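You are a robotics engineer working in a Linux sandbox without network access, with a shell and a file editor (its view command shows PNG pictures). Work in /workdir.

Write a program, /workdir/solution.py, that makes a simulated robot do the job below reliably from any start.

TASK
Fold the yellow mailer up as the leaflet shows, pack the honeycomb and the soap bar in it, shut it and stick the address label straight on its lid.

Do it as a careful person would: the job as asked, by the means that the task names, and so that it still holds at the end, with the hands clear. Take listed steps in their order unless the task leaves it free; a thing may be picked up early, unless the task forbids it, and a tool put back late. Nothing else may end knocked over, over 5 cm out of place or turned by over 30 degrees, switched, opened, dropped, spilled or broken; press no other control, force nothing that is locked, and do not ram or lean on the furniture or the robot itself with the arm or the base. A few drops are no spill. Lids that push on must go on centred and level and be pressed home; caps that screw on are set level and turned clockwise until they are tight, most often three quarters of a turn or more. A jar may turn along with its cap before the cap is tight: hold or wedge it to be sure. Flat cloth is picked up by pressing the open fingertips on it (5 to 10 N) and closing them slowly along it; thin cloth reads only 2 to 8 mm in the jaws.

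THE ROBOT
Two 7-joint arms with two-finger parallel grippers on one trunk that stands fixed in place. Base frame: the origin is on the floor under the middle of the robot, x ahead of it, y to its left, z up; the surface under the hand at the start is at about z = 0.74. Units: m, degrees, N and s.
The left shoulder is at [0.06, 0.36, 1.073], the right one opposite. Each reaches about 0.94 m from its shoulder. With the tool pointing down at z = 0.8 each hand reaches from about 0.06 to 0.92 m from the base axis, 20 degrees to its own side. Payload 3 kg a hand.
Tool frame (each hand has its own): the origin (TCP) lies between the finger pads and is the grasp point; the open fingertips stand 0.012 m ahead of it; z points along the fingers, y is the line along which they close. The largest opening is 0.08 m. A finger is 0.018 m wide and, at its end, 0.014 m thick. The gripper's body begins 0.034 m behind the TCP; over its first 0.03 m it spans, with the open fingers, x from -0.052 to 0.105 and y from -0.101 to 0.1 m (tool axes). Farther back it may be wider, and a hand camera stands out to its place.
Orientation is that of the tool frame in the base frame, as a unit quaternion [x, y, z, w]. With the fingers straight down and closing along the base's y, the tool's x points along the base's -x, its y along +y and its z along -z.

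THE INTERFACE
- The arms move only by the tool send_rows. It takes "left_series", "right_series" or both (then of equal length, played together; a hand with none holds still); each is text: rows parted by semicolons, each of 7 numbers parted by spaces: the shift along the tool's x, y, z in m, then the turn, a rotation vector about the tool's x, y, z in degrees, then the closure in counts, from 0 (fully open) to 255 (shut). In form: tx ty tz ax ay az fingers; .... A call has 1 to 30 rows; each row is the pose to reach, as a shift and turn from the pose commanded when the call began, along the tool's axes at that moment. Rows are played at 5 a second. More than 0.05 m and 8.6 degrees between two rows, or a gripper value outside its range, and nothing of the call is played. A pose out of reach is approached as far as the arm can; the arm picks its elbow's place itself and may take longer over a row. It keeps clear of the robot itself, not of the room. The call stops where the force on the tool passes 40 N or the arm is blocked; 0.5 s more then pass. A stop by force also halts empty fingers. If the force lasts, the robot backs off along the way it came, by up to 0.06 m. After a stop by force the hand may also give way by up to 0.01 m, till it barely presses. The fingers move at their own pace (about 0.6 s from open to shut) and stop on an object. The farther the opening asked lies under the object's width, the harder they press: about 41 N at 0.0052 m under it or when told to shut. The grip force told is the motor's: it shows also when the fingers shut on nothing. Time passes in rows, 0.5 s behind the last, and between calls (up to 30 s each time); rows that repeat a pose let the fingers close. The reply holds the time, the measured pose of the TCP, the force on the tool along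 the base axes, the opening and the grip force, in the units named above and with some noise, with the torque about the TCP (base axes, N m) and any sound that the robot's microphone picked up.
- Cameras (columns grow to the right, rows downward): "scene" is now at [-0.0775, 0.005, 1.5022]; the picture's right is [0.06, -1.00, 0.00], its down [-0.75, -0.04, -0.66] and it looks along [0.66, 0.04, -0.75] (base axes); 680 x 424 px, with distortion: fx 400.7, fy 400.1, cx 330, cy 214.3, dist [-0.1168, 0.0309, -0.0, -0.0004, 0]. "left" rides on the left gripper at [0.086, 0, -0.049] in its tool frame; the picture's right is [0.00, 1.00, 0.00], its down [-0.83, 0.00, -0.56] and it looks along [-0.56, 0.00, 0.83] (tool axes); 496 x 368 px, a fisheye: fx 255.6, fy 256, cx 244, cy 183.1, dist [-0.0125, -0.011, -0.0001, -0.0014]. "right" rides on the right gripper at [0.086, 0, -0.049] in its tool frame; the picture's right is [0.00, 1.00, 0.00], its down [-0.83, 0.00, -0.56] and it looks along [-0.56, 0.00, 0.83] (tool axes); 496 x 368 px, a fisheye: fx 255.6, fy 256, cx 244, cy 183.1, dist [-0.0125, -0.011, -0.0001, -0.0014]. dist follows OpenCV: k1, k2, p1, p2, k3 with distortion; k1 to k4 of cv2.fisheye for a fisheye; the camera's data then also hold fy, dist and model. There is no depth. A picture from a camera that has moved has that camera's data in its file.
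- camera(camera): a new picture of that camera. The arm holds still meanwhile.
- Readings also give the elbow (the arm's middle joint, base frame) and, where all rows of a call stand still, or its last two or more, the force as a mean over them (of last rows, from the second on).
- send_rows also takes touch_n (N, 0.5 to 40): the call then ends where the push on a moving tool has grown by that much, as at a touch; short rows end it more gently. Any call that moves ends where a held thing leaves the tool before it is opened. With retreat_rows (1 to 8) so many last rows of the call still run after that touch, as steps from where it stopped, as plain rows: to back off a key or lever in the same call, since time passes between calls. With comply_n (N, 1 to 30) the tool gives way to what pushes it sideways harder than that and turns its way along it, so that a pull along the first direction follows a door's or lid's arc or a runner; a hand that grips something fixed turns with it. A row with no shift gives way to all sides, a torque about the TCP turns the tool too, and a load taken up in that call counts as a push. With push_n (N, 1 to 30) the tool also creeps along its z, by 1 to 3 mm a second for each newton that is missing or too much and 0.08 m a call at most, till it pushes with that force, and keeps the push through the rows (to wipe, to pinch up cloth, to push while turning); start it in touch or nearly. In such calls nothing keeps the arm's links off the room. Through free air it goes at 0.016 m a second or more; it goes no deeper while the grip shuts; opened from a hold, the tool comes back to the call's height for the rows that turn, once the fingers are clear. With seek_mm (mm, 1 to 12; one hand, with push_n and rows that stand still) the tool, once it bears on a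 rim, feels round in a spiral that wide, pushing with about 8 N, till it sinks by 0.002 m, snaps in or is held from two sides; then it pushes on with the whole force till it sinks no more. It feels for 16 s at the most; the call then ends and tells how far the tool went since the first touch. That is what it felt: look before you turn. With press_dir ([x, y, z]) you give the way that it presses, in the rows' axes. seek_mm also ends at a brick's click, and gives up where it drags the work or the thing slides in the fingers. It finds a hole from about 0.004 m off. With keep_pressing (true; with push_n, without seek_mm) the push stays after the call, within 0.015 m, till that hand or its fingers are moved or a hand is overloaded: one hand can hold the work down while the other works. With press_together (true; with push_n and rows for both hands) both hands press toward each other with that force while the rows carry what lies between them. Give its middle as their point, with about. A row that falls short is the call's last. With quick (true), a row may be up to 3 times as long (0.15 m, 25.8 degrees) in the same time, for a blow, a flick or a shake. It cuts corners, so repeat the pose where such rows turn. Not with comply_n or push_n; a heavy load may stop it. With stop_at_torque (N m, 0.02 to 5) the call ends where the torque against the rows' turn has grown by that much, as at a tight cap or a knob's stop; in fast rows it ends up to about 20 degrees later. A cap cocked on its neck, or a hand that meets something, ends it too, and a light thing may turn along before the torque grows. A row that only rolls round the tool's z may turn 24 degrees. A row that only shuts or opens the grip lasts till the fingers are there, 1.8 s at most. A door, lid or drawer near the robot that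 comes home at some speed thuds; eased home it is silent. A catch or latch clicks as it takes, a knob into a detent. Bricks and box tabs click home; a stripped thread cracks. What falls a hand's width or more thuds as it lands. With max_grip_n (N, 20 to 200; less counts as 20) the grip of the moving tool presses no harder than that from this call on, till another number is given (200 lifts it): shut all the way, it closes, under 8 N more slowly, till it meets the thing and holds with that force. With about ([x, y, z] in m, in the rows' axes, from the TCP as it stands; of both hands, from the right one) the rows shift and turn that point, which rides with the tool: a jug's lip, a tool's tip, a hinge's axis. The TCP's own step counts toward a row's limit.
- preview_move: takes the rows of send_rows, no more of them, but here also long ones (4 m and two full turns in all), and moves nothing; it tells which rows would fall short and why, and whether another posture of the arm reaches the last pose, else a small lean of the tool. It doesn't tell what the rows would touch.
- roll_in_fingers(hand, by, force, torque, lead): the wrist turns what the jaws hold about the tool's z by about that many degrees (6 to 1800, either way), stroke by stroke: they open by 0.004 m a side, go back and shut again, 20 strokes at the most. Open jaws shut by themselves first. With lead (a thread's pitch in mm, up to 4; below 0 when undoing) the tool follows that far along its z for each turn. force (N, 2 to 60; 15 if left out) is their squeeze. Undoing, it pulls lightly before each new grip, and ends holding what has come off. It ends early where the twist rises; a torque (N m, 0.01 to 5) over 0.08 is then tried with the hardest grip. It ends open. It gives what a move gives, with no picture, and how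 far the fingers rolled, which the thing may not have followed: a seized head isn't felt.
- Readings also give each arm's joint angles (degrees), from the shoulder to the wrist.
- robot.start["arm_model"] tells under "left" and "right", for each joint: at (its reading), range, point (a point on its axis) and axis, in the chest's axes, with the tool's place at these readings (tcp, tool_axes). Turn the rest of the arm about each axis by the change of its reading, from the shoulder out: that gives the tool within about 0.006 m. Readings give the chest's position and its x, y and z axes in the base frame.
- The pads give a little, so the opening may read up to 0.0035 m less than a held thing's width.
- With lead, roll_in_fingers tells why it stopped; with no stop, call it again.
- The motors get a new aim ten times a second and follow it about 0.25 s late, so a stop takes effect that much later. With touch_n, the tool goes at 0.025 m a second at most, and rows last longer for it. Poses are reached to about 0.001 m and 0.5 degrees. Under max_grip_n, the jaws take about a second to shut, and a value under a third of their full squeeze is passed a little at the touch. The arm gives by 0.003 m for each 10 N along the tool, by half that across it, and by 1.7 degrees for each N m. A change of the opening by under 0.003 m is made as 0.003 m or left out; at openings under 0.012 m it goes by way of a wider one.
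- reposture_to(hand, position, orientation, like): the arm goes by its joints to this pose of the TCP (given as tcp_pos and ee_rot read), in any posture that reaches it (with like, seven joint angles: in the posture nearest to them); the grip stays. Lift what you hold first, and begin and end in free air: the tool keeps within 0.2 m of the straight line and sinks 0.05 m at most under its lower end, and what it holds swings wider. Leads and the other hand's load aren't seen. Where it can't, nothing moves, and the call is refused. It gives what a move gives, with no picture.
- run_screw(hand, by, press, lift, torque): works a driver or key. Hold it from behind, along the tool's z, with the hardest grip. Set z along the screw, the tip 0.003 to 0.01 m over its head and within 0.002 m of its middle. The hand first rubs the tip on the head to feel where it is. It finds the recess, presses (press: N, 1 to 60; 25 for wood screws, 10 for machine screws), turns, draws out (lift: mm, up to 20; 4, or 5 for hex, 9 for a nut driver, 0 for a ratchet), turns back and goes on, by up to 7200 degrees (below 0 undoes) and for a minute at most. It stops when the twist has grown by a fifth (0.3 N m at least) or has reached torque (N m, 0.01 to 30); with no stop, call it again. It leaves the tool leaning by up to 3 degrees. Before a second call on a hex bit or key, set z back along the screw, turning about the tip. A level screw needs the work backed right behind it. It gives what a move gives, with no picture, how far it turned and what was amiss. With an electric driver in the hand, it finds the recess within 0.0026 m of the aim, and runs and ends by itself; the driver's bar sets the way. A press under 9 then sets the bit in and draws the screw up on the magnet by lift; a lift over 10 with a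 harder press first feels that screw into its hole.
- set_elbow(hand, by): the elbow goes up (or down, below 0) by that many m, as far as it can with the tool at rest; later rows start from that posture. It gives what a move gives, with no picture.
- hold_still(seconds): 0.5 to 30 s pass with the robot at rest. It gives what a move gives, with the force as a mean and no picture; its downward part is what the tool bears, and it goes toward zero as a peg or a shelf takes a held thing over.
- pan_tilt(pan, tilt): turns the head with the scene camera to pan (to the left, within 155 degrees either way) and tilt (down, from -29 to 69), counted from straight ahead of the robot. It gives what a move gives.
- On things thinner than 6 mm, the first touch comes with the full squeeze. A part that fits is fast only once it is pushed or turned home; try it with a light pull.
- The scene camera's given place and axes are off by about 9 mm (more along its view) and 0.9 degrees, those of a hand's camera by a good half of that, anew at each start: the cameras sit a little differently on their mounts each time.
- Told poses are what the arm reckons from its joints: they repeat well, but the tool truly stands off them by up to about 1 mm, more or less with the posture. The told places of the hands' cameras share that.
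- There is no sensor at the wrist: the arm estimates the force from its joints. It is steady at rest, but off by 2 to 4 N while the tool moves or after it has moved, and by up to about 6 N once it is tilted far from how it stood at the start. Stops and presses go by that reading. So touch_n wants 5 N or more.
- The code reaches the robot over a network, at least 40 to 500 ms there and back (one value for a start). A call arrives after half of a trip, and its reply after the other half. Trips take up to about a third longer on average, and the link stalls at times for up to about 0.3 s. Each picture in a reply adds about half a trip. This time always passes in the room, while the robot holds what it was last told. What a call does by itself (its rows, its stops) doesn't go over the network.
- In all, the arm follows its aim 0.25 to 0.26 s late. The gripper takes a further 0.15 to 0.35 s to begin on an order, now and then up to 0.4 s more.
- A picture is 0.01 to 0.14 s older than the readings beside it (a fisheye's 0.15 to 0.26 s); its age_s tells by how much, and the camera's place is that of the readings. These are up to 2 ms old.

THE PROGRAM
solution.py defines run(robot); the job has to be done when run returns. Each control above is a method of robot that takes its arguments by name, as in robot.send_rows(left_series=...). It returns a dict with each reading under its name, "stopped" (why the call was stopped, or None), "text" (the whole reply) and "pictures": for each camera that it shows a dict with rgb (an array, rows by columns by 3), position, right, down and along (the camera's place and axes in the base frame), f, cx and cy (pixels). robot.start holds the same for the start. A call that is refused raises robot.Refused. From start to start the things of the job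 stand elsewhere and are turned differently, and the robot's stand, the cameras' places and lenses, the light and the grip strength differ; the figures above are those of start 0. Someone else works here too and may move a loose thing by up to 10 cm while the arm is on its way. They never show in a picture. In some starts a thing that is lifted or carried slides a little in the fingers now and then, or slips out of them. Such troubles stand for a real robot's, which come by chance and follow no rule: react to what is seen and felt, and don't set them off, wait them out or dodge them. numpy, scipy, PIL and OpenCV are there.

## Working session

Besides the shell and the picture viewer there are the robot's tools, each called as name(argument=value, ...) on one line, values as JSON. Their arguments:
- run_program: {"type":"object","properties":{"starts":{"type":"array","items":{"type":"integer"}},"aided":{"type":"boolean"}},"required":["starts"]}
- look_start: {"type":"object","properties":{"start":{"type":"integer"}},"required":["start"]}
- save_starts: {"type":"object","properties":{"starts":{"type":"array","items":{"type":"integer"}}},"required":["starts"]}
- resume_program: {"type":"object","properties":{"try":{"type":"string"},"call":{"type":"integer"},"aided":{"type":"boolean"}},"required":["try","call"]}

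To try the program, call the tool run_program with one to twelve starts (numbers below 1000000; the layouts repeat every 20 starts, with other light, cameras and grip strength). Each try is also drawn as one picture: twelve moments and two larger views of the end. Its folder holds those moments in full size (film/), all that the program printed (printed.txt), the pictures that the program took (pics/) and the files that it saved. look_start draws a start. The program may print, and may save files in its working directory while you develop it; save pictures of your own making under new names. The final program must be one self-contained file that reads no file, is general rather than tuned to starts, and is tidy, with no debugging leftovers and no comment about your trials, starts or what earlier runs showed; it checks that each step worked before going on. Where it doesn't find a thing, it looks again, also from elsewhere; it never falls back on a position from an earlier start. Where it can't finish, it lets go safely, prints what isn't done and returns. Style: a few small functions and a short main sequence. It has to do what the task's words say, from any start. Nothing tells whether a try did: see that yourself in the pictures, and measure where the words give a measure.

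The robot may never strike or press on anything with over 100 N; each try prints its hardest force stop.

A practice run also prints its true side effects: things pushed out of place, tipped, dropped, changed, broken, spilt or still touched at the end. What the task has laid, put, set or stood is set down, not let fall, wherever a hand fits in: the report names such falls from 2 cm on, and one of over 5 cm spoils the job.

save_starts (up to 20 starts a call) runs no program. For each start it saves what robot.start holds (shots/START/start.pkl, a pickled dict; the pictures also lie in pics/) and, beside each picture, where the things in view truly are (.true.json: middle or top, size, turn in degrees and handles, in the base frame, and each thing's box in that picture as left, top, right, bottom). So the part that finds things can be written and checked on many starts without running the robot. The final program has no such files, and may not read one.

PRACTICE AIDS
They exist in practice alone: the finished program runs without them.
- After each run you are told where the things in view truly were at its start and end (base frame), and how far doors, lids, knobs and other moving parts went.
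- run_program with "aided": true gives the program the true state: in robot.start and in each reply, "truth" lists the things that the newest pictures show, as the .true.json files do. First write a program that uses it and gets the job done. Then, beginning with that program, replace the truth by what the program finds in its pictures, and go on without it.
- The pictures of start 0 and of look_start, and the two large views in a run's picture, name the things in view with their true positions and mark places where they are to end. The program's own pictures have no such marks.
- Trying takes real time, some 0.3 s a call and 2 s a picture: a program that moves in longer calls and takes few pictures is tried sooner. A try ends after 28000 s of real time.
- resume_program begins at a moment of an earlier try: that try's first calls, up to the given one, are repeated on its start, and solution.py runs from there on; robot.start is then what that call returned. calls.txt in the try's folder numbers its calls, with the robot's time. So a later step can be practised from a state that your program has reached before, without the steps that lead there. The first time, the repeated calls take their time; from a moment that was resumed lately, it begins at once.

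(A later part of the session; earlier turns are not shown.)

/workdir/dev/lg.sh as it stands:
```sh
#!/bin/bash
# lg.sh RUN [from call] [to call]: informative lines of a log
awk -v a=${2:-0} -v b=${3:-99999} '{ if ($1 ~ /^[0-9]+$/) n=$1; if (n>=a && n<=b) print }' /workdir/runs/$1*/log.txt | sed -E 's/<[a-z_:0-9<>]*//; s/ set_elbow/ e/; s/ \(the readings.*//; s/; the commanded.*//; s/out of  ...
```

run_program(starts=[101,103,106,107,113,119,102,108], aided=true)

```text
start 101: the program ran to its end; ended at 604 s after 428 calls; force stops 1, the hardest at 47 N; side effects: hp box front is still touched; hp box right front ear is still touched; hp box left inner is still touched; hp box right back ear is still touched; picture: runs/088_start101/film.png
truly, at the start (base frame, m): yellow mailer middle [0.741, 0.043, 0.741], turned 73.0 degrees; honeycomb middle [0.585, 0.31, 0.75], turned -69.0 degrees; yellow mailer inside top [0.737, 0.044, 0.743], turned 73.0 degrees; soap bar middle [0.689, 0.407, 0.749], turned 11.0 degrees; address label middle [0.682, -0.403, 0.815], turned -54.0 degrees; yellow mailer left back ear middle [0.62, -0.037, 0.741], turned to 0.0 degrees (shut 90.0, open 0.0); yellow mailer left inner wall middle [0.685, -0.137, 0.741], turned to 0.0 degrees (shut 90.0, open 0.0); yellow mailer left wall top middle [0.695, -0.105, 0.741], turned to 0.0 degrees (shut 90.0, open 0.0); yellow mailer left lid wing middle [0.534, 0.002, 0.741], turned to 0.0 degrees (shut 90.0, open 0.0); yellow mailer left outer wall middle [0.706, -0.071, 0.741], turned to 0.0 degrees (shut 90.0, open 0.0); yellow mailer back wall middle [0.652, 0.071, 0.741], turned to -0.0 degrees (shut 90.0, open 0.0); yellow mailer tuck flap middle [0.481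, 0.123, 0.741], turned to -0.0 degrees (shut 90.0, open 0.0); yellow mailer right lid wing middle [0.593, 0.194, 0.741], turned to 0.0 degrees (shut 90.0, open 0.0); yellow mailer lid middle [0.565, 0.098, 0.741], turned to -0.0 degrees (shut 90.0, open 0.0); yellow mailer left front ear middle [0.796, -0.091, 0.741], turned to -0.0 degrees (shut 90.0, open 0.0); label feeder middle [0.709, -0.383, 0.777], turned -54.0 degrees
truly, at the end (base frame, m): yellow mailer middle [0.617, -0.013, 0.748], turned -92.0 degrees; honeycomb middle [0.81, 0.379, 0.75], turned 0.0 degrees; yellow mailer inside top [0.621, -0.013, 0.749], turned -92.0 degrees; soap bar middle [0.689, 0.407, 0.749], turned 11.0 degrees; address label middle [0.682, -0.403, 0.815], turned -54.0 degrees; yellow mailer right front ear middle [0.552, -0.124, 0.772], turned to -2.8 degrees (shut 90.0, open 0.0); yellow mailer left inner wall middle [0.622, 0.1, 0.85], turned to 3.1 degrees (shut 90.0, open 0.0); yellow mailer left wall top middle [0.621, 0.094, 0.816], turned to 3.3 degrees (shut 90.0, open 0.0); yellow mailer front wall middle [0.557, -0.012, 0.779], turned to 92.2 degrees (shut 90.0, open 0.0); yellow mailer right outer wall middle [0.613, -0.132, 0.743], turned to 2.4 degrees (shut 90.0, open 0.0); yellow mailer left outer wall middle [0.62, 0.084, 0.783], turned to 70.7 degrees (shut 90.0, open 0.0); yellow mailer right back ear middle [0.654, -0.099, 0.777], turned to 92.6 degrees (shut 90.0, open 0.0); yellow mailer right wall top middle [0.612, -0.167, 0.742], turned to 1.3 degrees (shut 90.0, open 0.0); yellow mailer left front ear middle [0.587, 0.072, 0.782], turned to 88.9 degrees (shut 90.0, open 0.0); yellow mailer left back ear middle [0.659, 0.069, 0.786], turned to 90.8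 degrees (shut 90.0, open 0.0); yellow mailer left lid wing middle [0.702, 0.078, 0.874], turned to 2.9 degrees (shut 90.0, open 0.0)
truly, parts that move: yellow mailer left back ear turns from 90 (shut) to 0 (open) degrees: 0 at the start, 0 to 156 on the way, 90.8 at the end; yellow mailer left inner wall turns from 90 (shut) to 0 (open) degrees: 0 at the start, -10.1 to 7.2 on the way, 3.1 at the end; yellow mailer left wall top turns from 90 (shut) to 0 (open) degrees: 0 at the start, -8.2 to 8.2 on the way, 3.3 at the end; yellow mailer left lid wing turns from 90 (shut) to 0 (open) degrees: 0 at the start, 0 to 2.9 on the way, 2.9 at the end; yellow mailer left outer wall turns from 90 (shut) to 0 (open) degrees: 0 at the start, -0.1 to 77.6 on the way, 70.7 at the end; yellow mailer back wall turns from 90 (shut) to 0 (open) degrees: -0 at the start, -0 to 134.3 on the way, 88.8 at the end; yellow mailer tuck flap turns from 90 (shut) to 0 (open) degrees: -0 at the start, -0 to 1.3 on the way, 1.2 at the end; yellow mailer right lid wing turns from 90 (shut) to 0 (open) degrees: 0 at the start, 0 to 0.1 on the way, 0.1 at the end
step 6 call 428 stopped in row 15 (left hand): the force on the tool passed its limit at 47 N (the readings are from after the stop); the commanded pose is now the measured one

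start 103: the program ran to its end; ended at 278 s after 169 calls; force stops 1, the hardest at 46 N; side effects: none; picture: runs/088_start103/film.png
truly, at the start (base frame, m): yellow mailer middle [0.463, 0.006, 0.741], turned 155.0 degrees; honeycomb middle [0.333, 0.35, 0.75], turned -176.0 degrees; yellow mailer inside top [0.461, 0.002, 0.743], turned 155.0 degrees; soap bar middle [0.503, 0.334, 0.749], turned 92.0 degrees; address label middle [0.457, -0.348, 0.815], turned -68.0 degrees; yellow mailer left back ear middle [0.527, -0.124, 0.741], turned to 0.0 degrees (shut 90.0, open 0.0); yellow mailer left inner wall middle [0.635, -0.073, 0.741], turned to 0.0 degrees (shut 90.0, open 0.0); yellow mailer left wall top middle [0.604, -0.059, 0.741], turned to 0.0 degrees (shut 90.0, open 0.0); yellow mailer left outer wall middle [0.572, -0.044, 0.741], turned to 0.0 degrees (shut 90.0, open 0.0); yellow mailer front wall middle [0.502, 0.09, 0.741], turned to 0.0 degrees (shut 90.0, open 0.0); yellow mailer right front ear middle [0.4, 0.136, 0.741], turned to -0.0 degrees (shut 90.0, open 0.0); yellow mailer left lid wing middle [0.476, -0.205, 0.741], turned to 0.0 degrees (shut 90.0, open 0.0); label feeder middle [0.488, -0.335, 0.777], turned -68.0 degrees; yellow mailer back wall middle [0.424, -0.079, 0.741], turned to -0.0 degrees (shut 90.0, open 0.0); yellow mailer left front ear middle [0.604, 0.042, 0.741], turned to -0.0 degrees (shut 90.0, open 0.0); yellow mailer lid middle [0.386, -0.161, 0.741], turned to -0.0 degrees (shut 90.0, open 0.0)
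truly, at the end (base frame, m): yellow mailer middle [0.345, 0.035, 0.742], turned -108.0 degrees; honeycomb middle [0.587, 0.423, 0.75], turned 180.0 degrees; yellow mailer inside top [0.349, 0.034, 0.743], turned -108.0 degrees; soap bar middle [0.477, 0.421, 0.749], turned 180.0 degrees; address label middle [0.457, -0.348, 0.815], turned -68.0 degrees; yellow mailer back wall middle [0.434, 0.007, 0.742], turned to -0.0 degrees (shut 90.0, open 0.0); yellow mailer right back ear middle [0.398, -0.1, 0.742], turned to 0.1 degrees (shut 90.0, open 0.0); yellow mailer left front ear middle [0.292, 0.17, 0.742], turned to 0.0 degrees (shut 90.0, open 0.0); yellow mailer left outer wall middle [0.381, 0.149, 0.742], turned to 0.0 degrees (shut 90.0, open 0.0); yellow mailer lid middle [0.521, -0.021, 0.742], turned to 0.0 degrees (shut 90.0, open 0.0); yellow mailer front wall middle [0.257, 0.063, 0.742], turned to 0.1 degrees (shut 90.0, open 0.0); yellow mailer right lid wing middle [0.491, -0.117, 0.742], turned to 0.1 degrees (shut 90.0, open 0.0); yellow mailer left wall top middle [0.392, 0.182, 0.742], turned to 0.0 degrees (shut 90.0, open 0.0); yellow mailer left inner wall middle [0.402, 0.215, 0.742], turned to 0.0 degrees (shut 90.0, open 0.0); yellow mailer right outer wall middle [0.309, -0.08, 0.742], turned to 0.0 degrees (shut 90.0, open 0.0); yellow mailer left back ear middle [0.466, 0.114, 0.742], turned to 0.1 degrees (shut 90.0, open 0.0)
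truly, parts that move: yellow mailer left back ear turns from 90 (shut) to 0 (open) degrees: 0 at the start, 0 to 0.1 on the way, 0.1 at the end; yellow mailer left inner wall turns from 90 (shut) to 0 (open) degrees: 0 at the start, 0 to 0 on the way, 0 at the end; yellow mailer left wall top turns from 90 (shut) to 0 (open) degrees: 0 at the start, 0 to 0 on the way, 0 at the end; yellow mailer left outer wall turns from 90 (shut) to 0 (open) degrees: 0 at the start, 0 to 0 on the way, 0 at the end; yellow mailer front wall turns from 90 (shut) to 0 (open) degrees: 0 at the start, 0 to 0.1 on the way, 0.1 at the end; yellow mailer right front ear turns from 90 (shut) to 0 (open) degrees: -0 at the start, -0 to -0 on the way, 0 at the end; yellow mailer left lid wing turns from 90 (shut) to 0 (open) degrees: 0 at the start, 0 to 0.1 on the way, 0.1 at the end; yellow mailer back wall turns from 90 (shut) to 0 (open) degrees: -0 at the start, -0 to -0 on the way, -0 at the end
step 2 call 169 stopped in row 2 (left hand): the arm was blocked (arm near the robot's body); the commanded pose is now the measured one

start 106: the program ran to its end; ended at 97 s after 73 calls; force stops 0; side effects: none; picture: runs/088_start106/film.png
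truly, at the start (base frame, m): yellow mailer middle [0.392, 0.085, 0.741], turned -111.0 degrees; honeycomb middle [0.376, 0.402, 0.75], turned -145.0 degrees; yellow mailer inside top [0.396, 0.084, 0.743], turned -111.0 degrees; soap bar middle [0.63, 0.426, 0.749], turned -105.0 degrees; address label middle [0.326, -0.258, 0.815], turned -63.0 degrees; yellow mailer tuck flap middle [0.646, -0.013, 0.741], turned to -0.0 degrees (shut 90.0, open 0.0); yellow mailer left inner wall middle [0.46, 0.262, 0.741], turned to 0.0 degrees (shut 90.0, open 0.0); yellow mailer right lid wing middle [0.529, -0.075, 0.741], turned to 0.0 degrees (shut 90.0, open 0.0); yellow mailer left wall top middle [0.448, 0.23, 0.741], turned to 0.0 degrees (shut 90.0, open 0.0); yellow mailer lid middle [0.564, 0.019, 0.741], turned to -0.0 degrees (shut 90.0, open 0.0); yellow mailer left outer wall middle [0.435, 0.197, 0.741], turned to 0.0 degrees (shut 90.0, open 0.0); leaflet middle [0.839, 0.087, 0.873], turned -92.0 degrees; yellow mailer left front ear middle [0.347, 0.223, 0.741], turned to -0.0 degrees (shut 90.0, open 0.0); yellow mailer left back ear middle [0.518, 0.157, 0.741], turned to 0.0 degrees (shut 90.0, open 0.0); yellow mailer right back ear middle [0.437, -0.053, 0.741], turned to 0.0 degrees (shut 90.0, open 0.0); yellow mailer left lid wing middle [0.601, 0.112, 0.741], turned to 0.0 degrees (shut 90.0, open 0.0)
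truly, at the end (base frame, m): yellow mailer middle [0.392, 0.085, 0.741], turned -111.0 degrees; honeycomb middle [0.376, 0.402, 0.75], turned -145.0 degrees; yellow mailer inside top [0.396, 0.084, 0.743], turned -111.0 degrees; soap bar middle [0.63, 0.426, 0.749], turned -105.0 degrees; address label middle [0.326, -0.258, 0.815], turned -63.0 degrees; label feeder middle [0.355, -0.243, 0.777], turned -63.0 degrees; yellow mailer left inner wall middle [0.46, 0.262, 0.741], turned to 0.0 degrees (shut 90.0, open 0.0); yellow mailer left wall top middle [0.448, 0.23, 0.741], turned to 0.0 degrees (shut 90.0, open 0.0)
truly, parts that move: yellow mailer tuck flap turns from 90 (shut) to 0 (open) degrees: -0 at the start, -0 to -0 on the way, -0 at the end; yellow mailer left inner wall turns from 90 (shut) to 0 (open) degrees: 0 at the start, 0 to 0 on the way, 0 at the end; yellow mailer right lid wing turns from 90 (shut) to 0 (open) degrees: 0 at the start, 0 to 0 on the way, 0 at the end; yellow mailer left wall top turns from 90 (shut) to 0 (open) degrees: 0 at the start, 0 to 0 on the way, 0 at the end; yellow mailer lid turns from 90 (shut) to 0 (open) degrees: -0 at the start, -0 to -0 on the way, -0 at the end; yellow mailer left outer wall turns from 90 (shut) to 0 (open) degrees: 0 at the start, 0 to 0 on the way, 0 at the end; yellow mailer left front ear turns from 90 (shut) to 0 (open) degrees: -0 at the start, -0 to -0 on the way, -0 at the end; yellow mailer left back ear turns from 90 (shut) to 0 (open) degrees: 0 at the start, 0 to 0 on the way, 0 at the end
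step 1 call 73 a good is not in sight

start 107: the program ran to its end; ended at 2 s after 3 calls; force stops 0; side effects: none; picture: runs/088_start107/film.png
truly, at the start (base frame, m): yellow mailer middle [0.574, -0.031, 0.741], turned -53.0 degrees; honeycomb middle [0.418, 0.189, 0.75], turned 9.0 degrees; yellow mailer inside top [0.577, -0.028, 0.743], turned -53.0 degrees; soap bar middle [0.43, 0.292, 0.749], turned 153.0 degrees; address label middle [0.557, -0.382, 0.815], turned -109.0 degrees; label feeder middle [0.588, -0.393, 0.777], turned -109.0 degrees; yellow mailer right front ear middle [0.569, -0.176, 0.741], turned to -0.0 degrees (shut 90.0, open 0.0); yellow mailer right inner wall middle [0.689, -0.181, 0.741], turned to 0.0 degrees (shut 90.0, open 0.0); yellow mailer right wall top middle [0.668, -0.154, 0.741], turned to 0.0 degrees (shut 90.0, open 0.0); yellow mailer left lid wing middle [0.661, 0.162, 0.741], turned to 0.0 degrees (shut 90.0, open 0.0); yellow mailer right outer wall middle [0.647, -0.126, 0.741], turned to 0.0 degrees (shut 90.0, open 0.0); yellow mailer left back ear middle [0.579, 0.114, 0.741], turned to 0.0 degrees (shut 90.0, open 0.0); yellow mailer front wall middle [0.5, -0.087, 0.741], turned to 0.0 degrees (shut 90.0, open 0.0); yellow mailer lid middle [0.721, 0.081, 0.741], turned to -0.0 degrees (shut 90.0, open 0.0); yellow mailer tuck flap middle [0.79, 0.134, 0.741], turned to -0.0 degrees (shut 90.0, open 0.0); yellow mailer back wall middle [0.648, 0.026, 0.741], turned to -0.0 degrees (shut 90.0, open 0.0)
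truly, at the end (base frame, m): yellow mailer middle [0.574, -0.031, 0.741], turned -53.0 degrees; honeycomb middle [0.418, 0.189, 0.75], turned 9.0 degrees; yellow mailer inside top [0.577, -0.028, 0.743], turned -53.0 degrees; soap bar middle [0.43, 0.292, 0.749], turned 153.0 degrees; address label middle [0.557, -0.382, 0.815], turned -109.0 degrees; label feeder middle [0.588, -0.393, 0.777], turned -109.0 degrees; yellow mailer left lid wing middle [0.661, 0.162, 0.741], turned to 0.0 degrees (shut 90.0, open 0.0); yellow mailer right front ear middle [0.569, -0.176, 0.741], turned to -0.0 degrees (shut 90.0, open 0.0); yellow mailer left back ear middle [0.579, 0.114, 0.741], turned to 0.0 degrees (shut 90.0, open 0.0); yellow mailer right inner wall middle [0.689, -0.181, 0.741], turned to 0.0 degrees (shut 90.0, open 0.0); yellow mailer right wall top middle [0.668, -0.154, 0.741], turned to 0.0 degrees (shut 90.0, open 0.0); yellow mailer lid middle [0.721, 0.081, 0.741], turned to -0.0 degrees (shut 90.0, open 0.0); yellow mailer right outer wall middle [0.647, -0.126, 0.741], turned to 0.0 degrees (shut 90.0, open 0.0); yellow mailer tuck flap middle [0.79, 0.134, 0.741], turned to -0.0 degrees (shut 90.0, open 0.0); yellow mailer back wall middle [0.648, 0.026, 0.741], turned to -0.0 degrees (shut 90.0, open 0.0); yellow mailer front wall middle [0.5, -0.087, 0.741], turned to 0.0 degrees (shut 90.0, open 0.0)
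truly, parts that move: yellow mailer right front ear turns from 90 (shut) to 0 (open) degrees: -0 at the start, -0 to -0 on the way, -0 at the end; yellow mailer right inner wall turns from 90 (shut) to 0 (open) degrees: 0 at the start, 0 to 0 on the way, 0 at the end; yellow mailer right wall top turns from 90 (shut) to 0 (open) degrees: 0 at the start, 0 to 0 on the way, 0 at the end; yellow mailer left lid wing turns from 90 (shut) to 0 (open) degrees: 0 at the start, 0 to 0 on the way, 0 at the end; yellow mailer right outer wall turns from 90 (shut) to 0 (open) degrees: 0 at the start, 0 to 0 on the way, 0 at the end; yellow mailer left back ear turns from 90 (shut) to 0 (open) degrees: 0 at the start, 0 to 0 on the way, 0 at the end; yellow mailer front wall turns from 90 (shut) to 0 (open) degrees: 0 at the start, 0 to 0 on the way, 0 at the end; yellow mailer lid turns from 90 (shut) to 0 (open) degrees: -0 at the start, -0 to -0 on the way, -0 at the end
step 0 call 3 an arm cannot get out of the way

start 113: the program ran to its end; ended at 1297 s after 860 calls; force stops 1, the hardest at 40 N; side effects: hp label is still touched; picture: runs/088_start113/film.png
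truly, at the start (base frame, m): yellow mailer middle [0.736, -0.034, 0.741], turned 78.0 degrees; honeycomb middle [0.812, 0.34, 0.75], turned -55.0 degrees; yellow mailer inside top [0.732, -0.033, 0.743], turned 78.0 degrees; soap bar middle [0.553, 0.22, 0.749], turned -135.0 degrees; address label middle [0.493, -0.393, 0.815], turned -73.0 degrees; yellow mailer left back ear middle [0.622, -0.124, 0.741], turned to 0.0 degrees (shut 90.0, open 0.0); yellow mailer right lid wing middle [0.576, 0.104, 0.741], turned to 0.0 degrees (shut 90.0, open 0.0); yellow mailer left inner wall middle [0.695, -0.219, 0.741], turned to 0.0 degrees (shut 90.0, open 0.0); yellow mailer left wall top middle [0.702, -0.185, 0.741], turned to 0.0 degrees (shut 90.0, open 0.0); yellow mailer left outer wall middle [0.71, -0.151, 0.741], turned to 0.0 degrees (shut 90.0, open 0.0); yellow mailer left lid wing middle [0.533, -0.092, 0.741], turned to 0.0 degrees (shut 90.0, open 0.0); label feeder middle [0.524, -0.383, 0.777], turned -73.0 degrees; yellow mailer tuck flap middle [0.47, 0.024, 0.741], turned to -0.0 degrees (shut 90.0, open 0.0); yellow mailer right back ear middle [0.67, 0.095, 0.741], turned to 0.0 degrees (shut 90.0, open 0.0); yellow mailer back wall middle [0.645, -0.014, 0.741], turned to -0.0 degrees (shut 90.0, open 0.0); yellow mailer lid middle [0.555, 0.006, 0.741], turned to -0.0 degrees (shut 90.0, open 0.0)
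truly, at the end (base frame, m): address label middle [0.497, -0.393, 0.832], turned -73.0 degrees; label feeder middle [0.524, -0.383, 0.777], turned -73.0 degrees; yellow mailer right wall top middle [0.554, -0.086, 0.805], turned to 90.0 degrees (shut 90.0, open 0.0); yellow mailer right outer wall middle [0.554, -0.09, 0.773], turned to 89.6 degrees (shut 90.0, open 0.0); yellow mailer front wall middle [0.496, 0.002, 0.773], turned to 89.3 degrees (shut 90.0, open 0.0); yellow mailer lid middle [0.558, -0.001, 0.802], turned to 91.1 degrees (shut 90.0, open 0.0)
truly, parts that move: yellow mailer left back ear turns from 90 (shut) to 0 (open) degrees: 0 at the start, 0 to 155.8 on the way, 89.5 at the end; yellow mailer right lid wing turns from 90 (shut) to 0 (open) degrees: 0 at the start, 0 to 158.2 on the way, 93.5 at the end; yellow mailer left inner wall turns from 90 (shut) to 0 (open) degrees: 0 at the start, 0 to 114.5 on the way, 91 at the end; yellow mailer left wall top turns from 90 (shut) to 0 (open) degrees: 0 at the start, 0 to 89.8 on the way, 88.4 at the end; yellow mailer left outer wall turns from 90 (shut) to 0 (open) degrees: 0 at the start, 0 to 90.4 on the way, 89.6 at the end; yellow mailer left lid wing turns from 90 (shut) to 0 (open) degrees: 0 at the start, -0.6 to 158.4 on the way, 93.5 at the end; yellow mailer tuck flap turns from 90 (shut) to 0 (open) degrees: -0 at the start, -1.2 to 119.8 on the way, 88.5 at the end; yellow mailer right back ear turns from 90 (shut) to 0 (open) degrees: 0 at the start, -0.1 to 156.2 on the way, 89.6 at the end
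step 13 call 860 the label does not come off its feeder

start 119: the program ran to its end; ended at 646 s after 451 calls; force stops 2, the hardest at 48 N; side effects: hp box front is still touched; hp box right front ear is still touched; hp box left inner is still touched; hp box right back ear is still touched; picture: runs/088_start119/film.png
truly, at the start (base frame, m): yellow mailer middle [0.478, -0.092, 0.741], turned 5.0 degrees; honeycomb middle [0.428, 0.278, 0.75], turned 30.0 degrees; yellow mailer inside top [0.478, -0.088, 0.743], turned 5.0 degrees; soap bar middle [0.546, 0.263, 0.749], turned -146.0 degrees; address label middle [0.481, -0.283, 0.815], turned -129.0 degrees; label feeder middle [0.507, -0.304, 0.777], turned -129.0 degrees; yellow mailer tuck flap middle [0.453, 0.179, 0.741], turned to -0.0 degrees (shut 90.0, open 0.0); yellow mailer front wall middle [0.486, -0.184, 0.741], turned to 0.0 degrees (shut 90.0, open 0.0); yellow mailer lid middle [0.461, 0.092, 0.741], turned to -0.0 degrees (shut 90.0, open 0.0); yellow mailer right front ear middle [0.598, -0.173, 0.741], turned to -0.0 degrees (shut 90.0, open 0.0); yellow mailer right lid wing middle [0.561, 0.102, 0.741], turned to 0.0 degrees (shut 90.0, open 0.0); yellow mailer left front ear middle [0.374, -0.193, 0.741], turned to -0.0 degrees (shut 90.0, open 0.0); yellow mailer right outer wall middle [0.597, -0.081, 0.741], turned to 0.0 degrees (shut 90.0, open 0.0); yellow mailer left lid wing middle [0.361, 0.084, 0.741], turned to 0.0 degrees (shut 90.0, open 0.0); yellow mailer left outer wall middle [0.358, -0.103, 0.741], turned to -0.0 degrees (shut 90.0, open 0.0); yellow mailer right wall top middle [0.632, -0.077, 0.741], turned to 0.0 degrees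 (shut 90.0, open 0.0)
truly, at the end (base frame, m): yellow mailer middle [0.565, 0.065, 0.749], turned -90.0 degrees; honeycomb middle [0.484, 0.473, 0.75], turned -180.0 degrees; yellow mailer inside top [0.569, 0.065, 0.751], turned -90.0 degrees; soap bar middle [0.585, 0.473, 0.749], turned 0.0 degrees; address label middle [0.481, -0.283, 0.815], turned -129.0 degrees; yellow mailer right front ear middle [0.504, -0.05, 0.772], turned to -2.0 degrees (shut 90.0, open 0.0); yellow mailer left inner wall middle [0.565, 0.178, 0.852], turned to 2.4 degrees (shut 90.0, open 0.0); yellow mailer left wall top middle [0.564, 0.172, 0.819], turned to 3.4 degrees (shut 90.0, open 0.0); yellow mailer right outer wall middle [0.566, -0.055, 0.743], turned to 2.4 degrees (shut 90.0, open 0.0); yellow mailer front wall middle [0.505, 0.062, 0.781], turned to 92.2 degrees (shut 90.0, open 0.0); yellow mailer left outer wall middle [0.564, 0.162, 0.785], turned to 69.5 degrees (shut 90.0, open 0.0); yellow mailer right back ear middle [0.602, -0.02, 0.775], turned to 93.2 degrees (shut 90.0, open 0.0); yellow mailer right wall top middle [0.566, -0.09, 0.742], turned to 1.3 degrees (shut 90.0, open 0.0); yellow mailer left front ear middle [0.532, 0.148, 0.784], turned to 88.9 degrees (shut 90.0, open 0.0); yellow mailer left lid wing middle [0.626, 0.157, 0.879], turned to 1.5 degrees (shut 90.0, open 0.0); yellow mailer left back ear middle [0.6, 0.147, 0.786], turned to 90.2 degrees (shut 90.0, open 0.0)
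truly, parts that move: yellow mailer tuck flap turns from 90 (shut) to 0 (open) degrees: -0 at the start, -0 to 1.4 on the way, 1.2 at the end; yellow mailer front wall turns from 90 (shut) to 0 (open) degrees: 0 at the start, -21.4 to 111.2 on the way, 92.2 at the end; yellow mailer lid turns from 90 (shut) to 0 (open) degrees: -0 at the start, -0 to 32.5 on the way, 8.4 at the end; yellow mailer right front ear turns from 90 (shut) to 0 (open) degrees: -0 at the start, -4.2 to 0.1 on the way, -2 at the end; yellow mailer right lid wing turns from 90 (shut) to 0 (open) degrees: 0 at the start, -0.2 to 0.1 on the way, -0.2 at the end; yellow mailer left front ear turns from 90 (shut) to 0 (open) degrees: -0 at the start, -0 to 150.4 on the way, 88.9 at the end; yellow mailer right outer wall turns from 90 (shut) to 0 (open) degrees: 0 at the start, -0.4 to 2.4 on the way, 2.4 at the end; yellow mailer left lid wing turns from 90 (shut) to 0 (open) degrees: 0 at the start, 0 to 6.1 on the way, 1.5 at the end
step 6 call 451 stopped in row 15 (left hand): the force on the tool passed its limit at 48 N (the readings are from after the stop); the commanded pose is now the measured one

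start 102: the program ran to its end; ended at 733 s after 485 calls; force stops 3, the hardest at 45 N; side effects: hp box front is still touched; hp box left inner is still touched; hp box right back ear is still touched; picture: runs/088_start102/film.png
truly, at the start (base frame, m): yellow mailer middle [0.698, 0.131, 0.741], turned 135.0 degrees; honeycomb middle [0.689, 0.368, 0.75], turned 147.0 degrees; yellow mailer inside top [0.695, 0.128, 0.743], turned 135.0 degrees; soap bar middle [0.819, 0.354, 0.749], turned 134.0 degrees; address label middle [0.599, -0.35, 0.815], turned -78.0 degrees; label feeder middle [0.631, -0.343, 0.777], turned -78.0 degrees; yellow mailer left lid wing middle [0.638, -0.072, 0.741], turned to 0.0 degrees (shut 90.0, open 0.0); yellow mailer tuck flap middle [0.506, -0.062, 0.741], turned to -0.0 degrees (shut 90.0, open 0.0); yellow mailer left back ear middle [0.713, -0.014, 0.741], turned to 0.0 degrees (shut 90.0, open 0.0); yellow mailer lid middle [0.568, 0.0, 0.741], turned to -0.0 degrees (shut 90.0, open 0.0); yellow mailer right inner wall middle [0.564, 0.264, 0.741], turned to 0.0 degrees (shut 90.0, open 0.0); yellow mailer right wall top middle [0.589, 0.24, 0.741], turned to 0.0 degrees (shut 90.0, open 0.0); yellow mailer right back ear middle [0.554, 0.145, 0.741], turned to 0.0 degrees (shut 90.0, open 0.0); yellow mailer right outer wall middle [0.613, 0.215, 0.741], turned to 0.0 degrees (shut 90.0, open 0.0); yellow mailer back wall middle [0.632, 0.065, 0.741], turned to -0.0 degrees (shut 90.0, open 0.0); yellow mailer right lid wing middle [0.496, 0.071, 0.741], turned to 0.0 degrees (shut 90.0, open 0.0)
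truly, at the end (base frame, m): yellow mailer middle [0.615, -0.028, 0.748], turned -92.0 degrees; honeycomb middle [0.583, 0.406, 0.75], turned 180.0 degrees; yellow mailer inside top [0.619, -0.028, 0.749], turned -92.0 degrees; soap bar middle [0.71, 0.404, 0.749], turned -180.0 degrees; yellow mailer right front ear middle [0.55, -0.139, 0.772], turned to -2.4 degrees (shut 90.0, open 0.0); yellow mailer left inner wall middle [0.62, 0.09, 0.849], turned to -1.4 degrees (shut 90.0, open 0.0); yellow mailer left wall top middle [0.62, 0.08, 0.816], turned to -0.5 degrees (shut 90.0, open 0.0); yellow mailer front wall middle [0.555, -0.027, 0.779], turned to 92.2 degrees (shut 90.0, open 0.0); yellow mailer right outer wall middle [0.611, -0.148, 0.742], turned to 2.4 degrees (shut 90.0, open 0.0); yellow mailer left outer wall middle [0.619, 0.069, 0.783], turned to 70.0 degrees (shut 90.0, open 0.0); yellow mailer right back ear middle [0.648, -0.109, 0.773], turned to 102.4 degrees (shut 90.0, open 0.0); yellow mailer left lid wing middle [0.674, 0.064, 0.876], turned to -0.4 degrees (shut 90.0, open 0.0); yellow mailer left front ear middle [0.586, 0.057, 0.782], turned to 89.1 degrees (shut 90.0, open 0.0); yellow mailer right wall top middle [0.61, -0.182, 0.742], turned to 1.3 degrees (shut 90.0, open 0.0); yellow mailer left back ear middle [0.653, 0.053, 0.783], turned to 91.2 degrees (shut 90.0, open 0.0); yellow mailer back wall middle [0.677, -0.032, 0.779], turned to 89.5 degrees (shut 90.0, open 0.0)
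truly, parts that move: yellow mailer left lid wing turns from 90 (shut) to 0 (open) degrees: 0 at the start, -0.4 to 0.2 on the way, -0.4 at the end; yellow mailer tuck flap turns from 90 (shut) to 0 (open) degrees: -0 at the start, -0 to 1.3 on the way, 1.2 at the end; yellow mailer left back ear turns from 90 (shut) to 0 (open) degrees: 0 at the start, 0 to 155.9 on the way, 91.2 at the end; yellow mailer lid turns from 90 (shut) to 0 (open) degrees: -0 at the start, -0 to 32.6 on the way, 8.3 at the end; yellow mailer right inner wall turns from 90 (shut) to 0 (open) degrees: 0 at the start, 0 to 0.1 on the way, 0.1 at the end; yellow mailer right wall top turns from 90 (shut) to 0 (open) degrees: 0 at the start, 0 to 2.5 on the way, 1.3 at the end; yellow mailer right back ear turns from 90 (shut) to 0 (open) degrees: 0 at the start, -0.1 to 157.8 on the way, 102.4 at the end; yellow mailer right outer wall turns from 90 (shut) to 0 (open) degrees: 0 at the start, -0.1 to 2.4 on the way, 2.4 at the end
step 6 call 485 stopped in row 17 (left hand): the force on the tool passed its limit at 45 N (the readings are from after the stop); the commanded pose is now the measured one

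start 108: the program ran to its end; ended at 752 s after 502 calls; force stops 0; side effects: none; picture: runs/088_start108/film.png
truly, at the start (base frame, m): yellow mailer middle [0.436, 0.03, 0.741], turned 4.0 degrees; honeycomb middle [0.359, 0.374, 0.75], turned 87.0 degrees; yellow mailer inside top [0.435, 0.034, 0.743], turned 4.0 degrees; soap bar middle [0.613, 0.251, 0.749], turned -25.0 degrees; address label middle [0.349, -0.254, 0.815], turned -120.0 degrees; yellow mailer right front ear middle [0.554, -0.054, 0.741], turned to -0.0 degrees (shut 90.0, open 0.0); yellow mailer front wall middle [0.442, -0.062, 0.741], turned to 0.0 degrees (shut 90.0, open 0.0); leaflet middle [0.815, -0.01, 0.873], turned -96.0 degrees; yellow mailer right outer wall middle [0.555, 0.038, 0.741], turned to 0.0 degrees (shut 90.0, open 0.0); yellow mailer right wall top middle [0.59, 0.04, 0.741], turned to 0.0 degrees (shut 90.0, open 0.0); label feeder middle [0.378, -0.271, 0.777], turned -120.0 degrees; yellow mailer right inner wall middle [0.625, 0.042, 0.741], turned to 0.0 degrees (shut 90.0, open 0.0); yellow mailer right lid wing middle [0.524, 0.222, 0.741], turned to 0.0 degrees (shut 90.0, open 0.0); yellow mailer tuck flap middle [0.418, 0.302, 0.741], turned to -0.0 degrees (shut 90.0, open 0.0); yellow mailer lid middle [0.424, 0.214, 0.741], turned to -0.0 degrees (shut 90.0, open 0.0); yellow mailer right back ear middle [0.542, 0.129, 0.741], turned to 0.0 degrees (shut 90.0, open 0.0)
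truly, at the end (base frame, m): yellow mailer middle [0.551, 0.207, 0.741], turned -104.0 degrees; honeycomb middle [0.479, 0.502, 0.75], turned -180.0 degrees; yellow mailer inside top [0.555, 0.206, 0.743], turned -104.0 degrees; soap bar middle [0.362, 0.501, 0.749], turned 0.0 degrees; address label middle [0.349, -0.254, 0.815], turned -120.0 degrees; yellow mailer front wall middle [0.491, 0.222, 0.773], turned to 89.8 degrees (shut 90.0, open 0.0); yellow mailer left wall top middle [0.572, 0.29, 0.805], turned to 88.3 degrees (shut 90.0, open 0.0); yellow mailer left inner wall middle [0.571, 0.286, 0.774], turned to 91.0 degrees (shut 90.0, open 0.0); yellow mailer left outer wall middle [0.573, 0.293, 0.773], turned to 89.6 degrees (shut 90.0, open 0.0); yellow mailer right lid wing middle [0.575, 0.097, 0.864], turned to 0.1 degrees (shut 90.0, open 0.0); yellow mailer left lid wing middle [0.625, 0.292, 0.864], turned to 0.2 degrees (shut 90.0, open 0.0); yellow mailer tuck flap middle [0.585, 0.198, 0.95], turned to 1.2 degrees (shut 90.0, open 0.0); yellow mailer lid middle [0.6, 0.194, 0.864], turned to 10.1 degrees (shut 90.0, open 0.0); yellow mailer back wall middle [0.61, 0.192, 0.773], turned to 89.9 degrees (shut 90.0, open 0.0); yellow mailer right front ear middle [0.463, 0.113, 0.772], turned to -0.2 degrees (shut 90.0, open 0.0); yellow mailer right back ear middle [0.563, 0.117, 0.772], turned to 91.0 degrees (shut 90.0, open 0.0)
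truly, parts that move: yellow mailer right front ear turns from 90 (shut) to 0 (open) degrees: -0 at the start, -2.6 to 0.2 on the way, -0.2 at the end; yellow mailer front wall turns from 90 (shut) to 0 (open) degrees: 0 at the start, -23 to 111.6 on the way, 89.8 at the end; yellow mailer right outer wall turns from 90 (shut) to 0 (open) degrees: 0 at the start, -0.4 to 2.3 on the way, 0.4 at the end; yellow mailer right wall top turns from 90 (shut) to 0 (open) degrees: 0 at the start, 0 to 0.1 on the way, 0.1 at the end; yellow mailer right inner wall turns from 90 (shut) to 0 (open) degrees: 0 at the start, 0 to 0 on the way, -0 at the end; yellow mailer right lid wing turns from 90 (shut) to 0 (open) degrees: 0 at the start, 0 to 0.2 on the way, 0.1 at the end; yellow mailer tuck flap turns from 90 (shut) to 0 (open) degrees: -0 at the start, -0 to 1.4 on the way, 1.2 at the end; yellow mailer lid turns from 90 (shut) to 0 (open) degrees: -0 at the start, -0 to 30.1 on the way, 10.1 at the end
step 7 call 502 the mailer has been moved
```

```bash
cd /workdir; for s in 101 103 106 107 113 119 102 108; do echo "== $s: $(grep STEP runs/088_start$s/log.txt | awk '{printf "%s@%s ", $2,$3}') $(grep STEP runs/088_start$s/log.txt | tail -1 | awk '{print $5}')"; grep -E 'TROUBLE|REFUSED|table |crease' runs/088_start$s/log.txt | cut -c1-190 | sed 's/(the readings.*measured one//' | tr '\n' '|' ; echo; done; cat runs/088_start107/log.txt | cut -c1-250
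```

```text
== 101: 0@0 1@46 2@65 3@188 4@229 5@286 6@353  real671
  table 518 596 -296|  crease front 52|  crease back 64|  crease lid 8|  crease left back ear 92|  crease left front ear 4|  crease right back ear 88|TROUBLE stopped in row 15 (left hand): the force on the tool passed its limit at 47 N  roll_in:1017|
== 103: 0@0 1@47 2@104  real129
  table 215 644 -254|TROUBLE stopped in row 1 (left hand): the force on the tool changed by as much as was asked; the commanded pose now lies on the row's line, as far along as the tool got pick:715|TROUBLE stopped in row 7 (right hand): the force on the tool passed its limit at 46 N  drag:777|TROUBLE stopped in row 2 (left hand): the arm was blocked (arm near the robot's body); the commanded pose is now the measured one look:678|TROUBLE stopped in row 2 (left hand): the arm was blocked (arm near the robot's body); the commanded pose is now the measured one let_go:638|
== 106: 0@0 1@47  real52
  table 223 745 -160|TROUBLE a good is not in sight park_goods:733|TROUBLE a good is not in sight park_goods:733|TROUBLE a good is not in sight park_goods:733|TROUBLE a good is not in sight park_goods:733|
== 107: 0@0  real0
3 reposture_to survey:618 REFUSED it found no way there; nothing moved|TROUBLE an arm cannot get out of the way survey:618|
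== 113: 0@0 1@46 2@83 3@190 4@227 5@284 6@351 7@487 8@546 9@640 10@690 11@719 12@785 13@838  real1861
  table 420 594 -306|TROUBLE stopped in row 19 (right hand): the force on the tool passed its limit at 40 N  drag:777|  crease front 64|  crease back 68|  crease lid 0|  crease left back ear 92|  crease left front ear 100|  crease right back ear 88|  crease right front ear 100|  crease lid 100|TROUBLE the label does not come off its feeder stick_label:1214|
== 119: 0@0 1@47 2@101 3@209 4@250 5@309 6@375  real687
  table 262 651 -202|TROUBLE stopped in row 5 (left hand): the held thing left the tool; the commanded pose is now the measured one park_goods:741|TROUBLE stopped in row 7 (right hand): the force on the tool passed its limit at 42 N  drag:777|  crease front 68|  crease back 64|  crease lid 8|  crease left back ear 92|  crease left front ear 100|  crease right back ear 84|TROUBLE stopped in row 15 (left hand): the force on the tool passed its limit at 48 N  roll_in:1017|
== 102: 0@0 1@46 2@101 3@244 4@286 5@343 6@410  real770
  table 520 594 -271|TROUBLE stopped in row 1 (left hand): the force on the tool changed by as much as was asked; the commanded pose now lies on the row's line, as far along as the tool got pick:715|TROUBLE stopped in row 4 (left hand): the force on the tool passed its limit at 40 N  drag:777|TROUBLE stopped in row 7 (left hand): the force on the tool passed its limit at 40 N  drag:777|  crease front 56|  crease back 68|  crease lid 4|  crease left back ear 92|  crease left front ear 72|  crease right back ear 88|TROUBLE stopped in row 17 (left hand): the force on the tool passed its limit at 45 N  roll_in:1017|
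== 108: 0@0 1@47 2@91 3@174 4@215 5@276 6@340 7@447  real972
  table 222 693 -175|  crease front 68|  crease back 64|  crease lid 4|  crease left back ear 92|  crease left front ear 100|  crease right back ear 88|TROUBLE the mailer has been moved need_unmoved:687|TROUBLE the mailer has been moved need_unmoved:687|
STEP 0 0 t0 real0
1 pan_tilt survey:615 lo=80.0 ro=80.0 box(31,574,1,37,0)
2  survey:616
3 reposture_to survey:618 REFUSED it found no way there; nothing moved
TROUBLE an arm cannot get out of the way survey:618
```

```bash
cd /workdir && NOQ=1 dev/lg.sh 088_start113 838; echo; NOQ=1 dev/lg.sh 088_start113 351 487 | cut -c1-130; echo ======; NOQ=1 dev/lg.sh 088_start119 375 | cut -c1-130
```

```text
  sight 3 558.4,-2.1,-92.4 err 0.4,-1.1 0.6 92,-0 share 0.91
  crease lid 100
STEP 13 838 t1266 real1861
  sight 3 558.5,-2.1,-92.4 err 0.5,-1.1 0.6 93,4 share 0.91
  label 495,-391,-73 err 2.0,2.3 0.2 0.93
852 reposture_to reach_for_label:1191
853 preview_move can_follow:470 ! every row is in reach
  label 493,-394,-72 err -0.1,-1.0 0.8 0.93
857  stick_label:1210 lo=34.0
858  stick_label:1211 addre(393,-48,83,19,0)
859  stick_label:1212 lo=0.2 addre(393,-45,89,19,0)
860  stick_label:1213 llag(-0,0,-4) addre(393,-45,92,19,0)
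TROUBLE the label does not come off its feeder stick_label:1214

  sight 3 560.0,95.0,-89.6 err 0.0,1.0 0.4 60,4 share 0.93
  crease right back ear 88
STEP 6 351 t526 real679
  sight 3 560.0,95.0,-89.6 err 0.0,1.0 0.4 60,4 share 0.92
360  grip_front_wall:913 lo=35.8
  sight 1 559.6,92.7,-89.3 err -0.4,-1.3 0.7 68,-12 share 0.83
368  grip_front_wall:918 lo=2.8
371  leave_front_wall:923 lo=32.8
376  look:680 rlag(-2,-0,-1)
  sight 3 560.9,-0.1,-89.4 err -0.1,-0.1 0.6 62,2 share 0.92
383  grip_front_wall:913 lo=35.8
  sight 1 560.9,-1.0,-89.3 err -0.1,-1.0 0.7 69,-12 share 0.80
391  grip_front_wall:918 lo=2.8
392  prop_walls:988 rlag(0,-0,-0) ro=76.8 F=83 B=62 box(-0,2,1,0,0)
394  prop_walls:988 F=90
395 e prop_walls:989 box(1,0,2,0,0)
396  prop_walls:990 rlag(-0,-2,4) ro=75.0 B=77 rbe=90 box(-2,5,2,2,0)
397  prop_walls:991 rlag(1,2,2) ro=76.8 B=92 rbe=86 box(-1,1,2,0,0)
399  prop_walls:992 ro=3.6 rfe=-4 rbe=88
400  leave_front_wall:923 lo=32.8 F=92
  sight 2 562.5,0.0,-89.0 err 0.5,-1.0 -0.0 94,1 share 0.73
406  lift_side:956 lo=0.0 rbe=90 box(-1,-0,2,0,0)
408  lift_side:958 rlag(0,1,1) Ro=2 box(-1,5,27,-1,24)
409  lift_side:959 honey(-361,-84,10,89,0)
411  lift_side:960 Lo=58 Lt=8 Li=8 box(0,-0,2,-1,0)
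412 e lift_side:960 Lt=6 Li=6
414  lift_side:960 rlag(1,1,3) rbe=92 Lo=81
417  lift_side:962 Lo=43 Lt=1 Li=1
419  roll_in:1016 lo=60.0
427  roll_in:1017 lfe=90 Lo=90 Lt=43 Li=14
428 e roll_in:1017 Li=12
429  roll_in:1019 lo=54.8 Lt=67 Li=20
431  roll_in:1019 lo=46.2 Lt=70 Li=48
433  roll_in:1019 lo=28.6 B=87 Li=80 ! stopped in row 7 (left hand): the held thing left the tool
435  roll_in:1019 lo=19.2 Li=95
436  roll_in:1019 llag(-1,-1,1) lo=12.0 lbe=90 Li=106
437  press_home:1033 lo=9.2 Li=111 ! stopped in row 5 (left hand): the held thing left the tool
438  press_home:1033 rfe=-2 box(0,2,2,-1,1)
440  press_home:1034 llag(-1,-0,3)
442  press_home:1035 F=88 rfe=2 Lt=68 box(1,-0,1,-2,0)
444  press_home:1036 llag(-1,-0,6)
446  press_home:1036 llag(-1,-0,8)
449  press_home:1039 lo=22.4 B=83 Lt=64 Li=106
450  press_home:1033 llag(1,1,-0) lo=10.0 rfe=-0 Li=114 box(-1,-1,2,-1,0)
453  press_home:1034 llag(0,1,2)
454  press_home:1034 Lt=66 Li=112
457  press_home:1036 llag(0,1,4) Lt=68 Li=110
459  press_home:1036 llag(0,1,7)
461  press_home:1036 llag(-0,1,10)
464  press_home:1039 lo=22.4 Lt=65 Li=105
465  press_home:1033 lo=9.8 Lt=68 Li=112 ! stopped in row 8 (left hand): the held thing left the tool
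466  press_home:1033 llag(0,0,0)
470  press_home:1034 llag(0,0,3)
474  press_home:1036 llag(0,0,6)
476  press_home:1036 llag(0,0,8) Lt=72 Li=107
477  press_home:1036 Lt=78 Li=101
478  press_home:1036 llag(-0,1,10) Lt=80 ! heard: click, click
479 wait press_home:1036 B=88 Li=99
480  press_home:1039 lo=21.8
481  press_home:1043 Lt=90 Li=90
482  press_home:1043 llag(-1,0,12)
484  press_home:1044 llag(0,-0,-0) lo=29.8 box(-1,-3,2,0,0)
487  close_left_side:1059 rlag(-0,0,-0) ro=77.2 box(-1,-0,1,1,0)
STEP 7 487 t731 real1067
======
  sight 3 551.1,204.2,-84.2 err -4.9,1.2 2.8 57,14 share 0.91
  crease right back ear 84
STEP 6 375 t536 real687
376  look:678 box(2,5,1,-3,0)
  sight 3 551.2,204.2,-84.2 err -4.8,1.2 2.8 57,15 share 0.93
384  grip_front_wall:913 lo=35.9
  sight 1 548.0,204.8,-84.9 err -8.0,1.8 2.1 67,2 share 0.84
391  grip_front_wall:918 llag(-1,-1,2) lo=3.0 box(-1,2,2,0,0)
394  leave_front_wall:923 lo=32.9
395  leave_front_wall:924 llag(-0,-1,-0)
  sight 3 558.2,72.5,-87.9 err -2.8,2.5 2.1 61,12 share 0.90
406  grip_front_wall:913 lo=35.9 box(3,3,1,-2,0)
  sight 1 557.6,73.8,-87.8 err -3.4,3.8 2.2 68,2 share 0.81
414  grip_front_wall:918 lo=3.0 box(-1,1,2,-0,0)
415  prop_walls:988 llag(-0,-0,2) ro=76.4 F=83 B=64
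417  prop_walls:988 F=89
420  prop_walls:990 rlag(-2,-3,3) B=79 rbe=89 box(-3,5,1,3,0)
421  prop_walls:991 llag(1,0,1) rlag(1,2,2) B=92 rbe=85 box(-3,3,1,2,0)
423  prop_walls:992 ro=3.2 B=90 rfe=-4 rbe=88 box(-4,1,1,1,0)
424  leave_front_wall:923 lo=32.9 F=92
425  leave_front_wall:924 llag(-1,-0,-0)
  sight 2 555.3,79.2,-85.0 err -2.7,3.2 2.0 92,6 share 0.69
430  lift_side:956 lo=0.0 box(3,2,2,-2,0)
431 e lift_side:956 rfe=-2
432  lift_side:958 Ro=2 box(3,9,27,-2,24)
435  lift_side:960 rbe=90 Lo=56 Lt=9 Li=8 box(4,3,3,-3,1)
436 e lift_side:960 Lt=6 Li=6
438  lift_side:960 llag(9,2,2) rlag(8,3,3) rbe=93 Lo=78 Lt=-8 Li=-10 box(12,6,7,-3,3)
439 e lift_side:960 lw=3
440 wait lift_side:961 lw=6
441  lift_side:962 llag(-0,-1,-0) rlag(1,2,2) Lo=42 Lt=1 Li=1 box(6,5,5,-4,2)
443  roll_in:1016 lo=60.3
449  roll_in:1016 rbe=95
451  roll_in:1017 Lo=70 Lt=3 lw=2 box(16,8,9,-5,4) ! stopped in row 15 (left hand): the force on the tool passed its limit at 48 N
TROUBLE stopped in row 15 (left hand): the force on the tool passed its limit at 48 N
```

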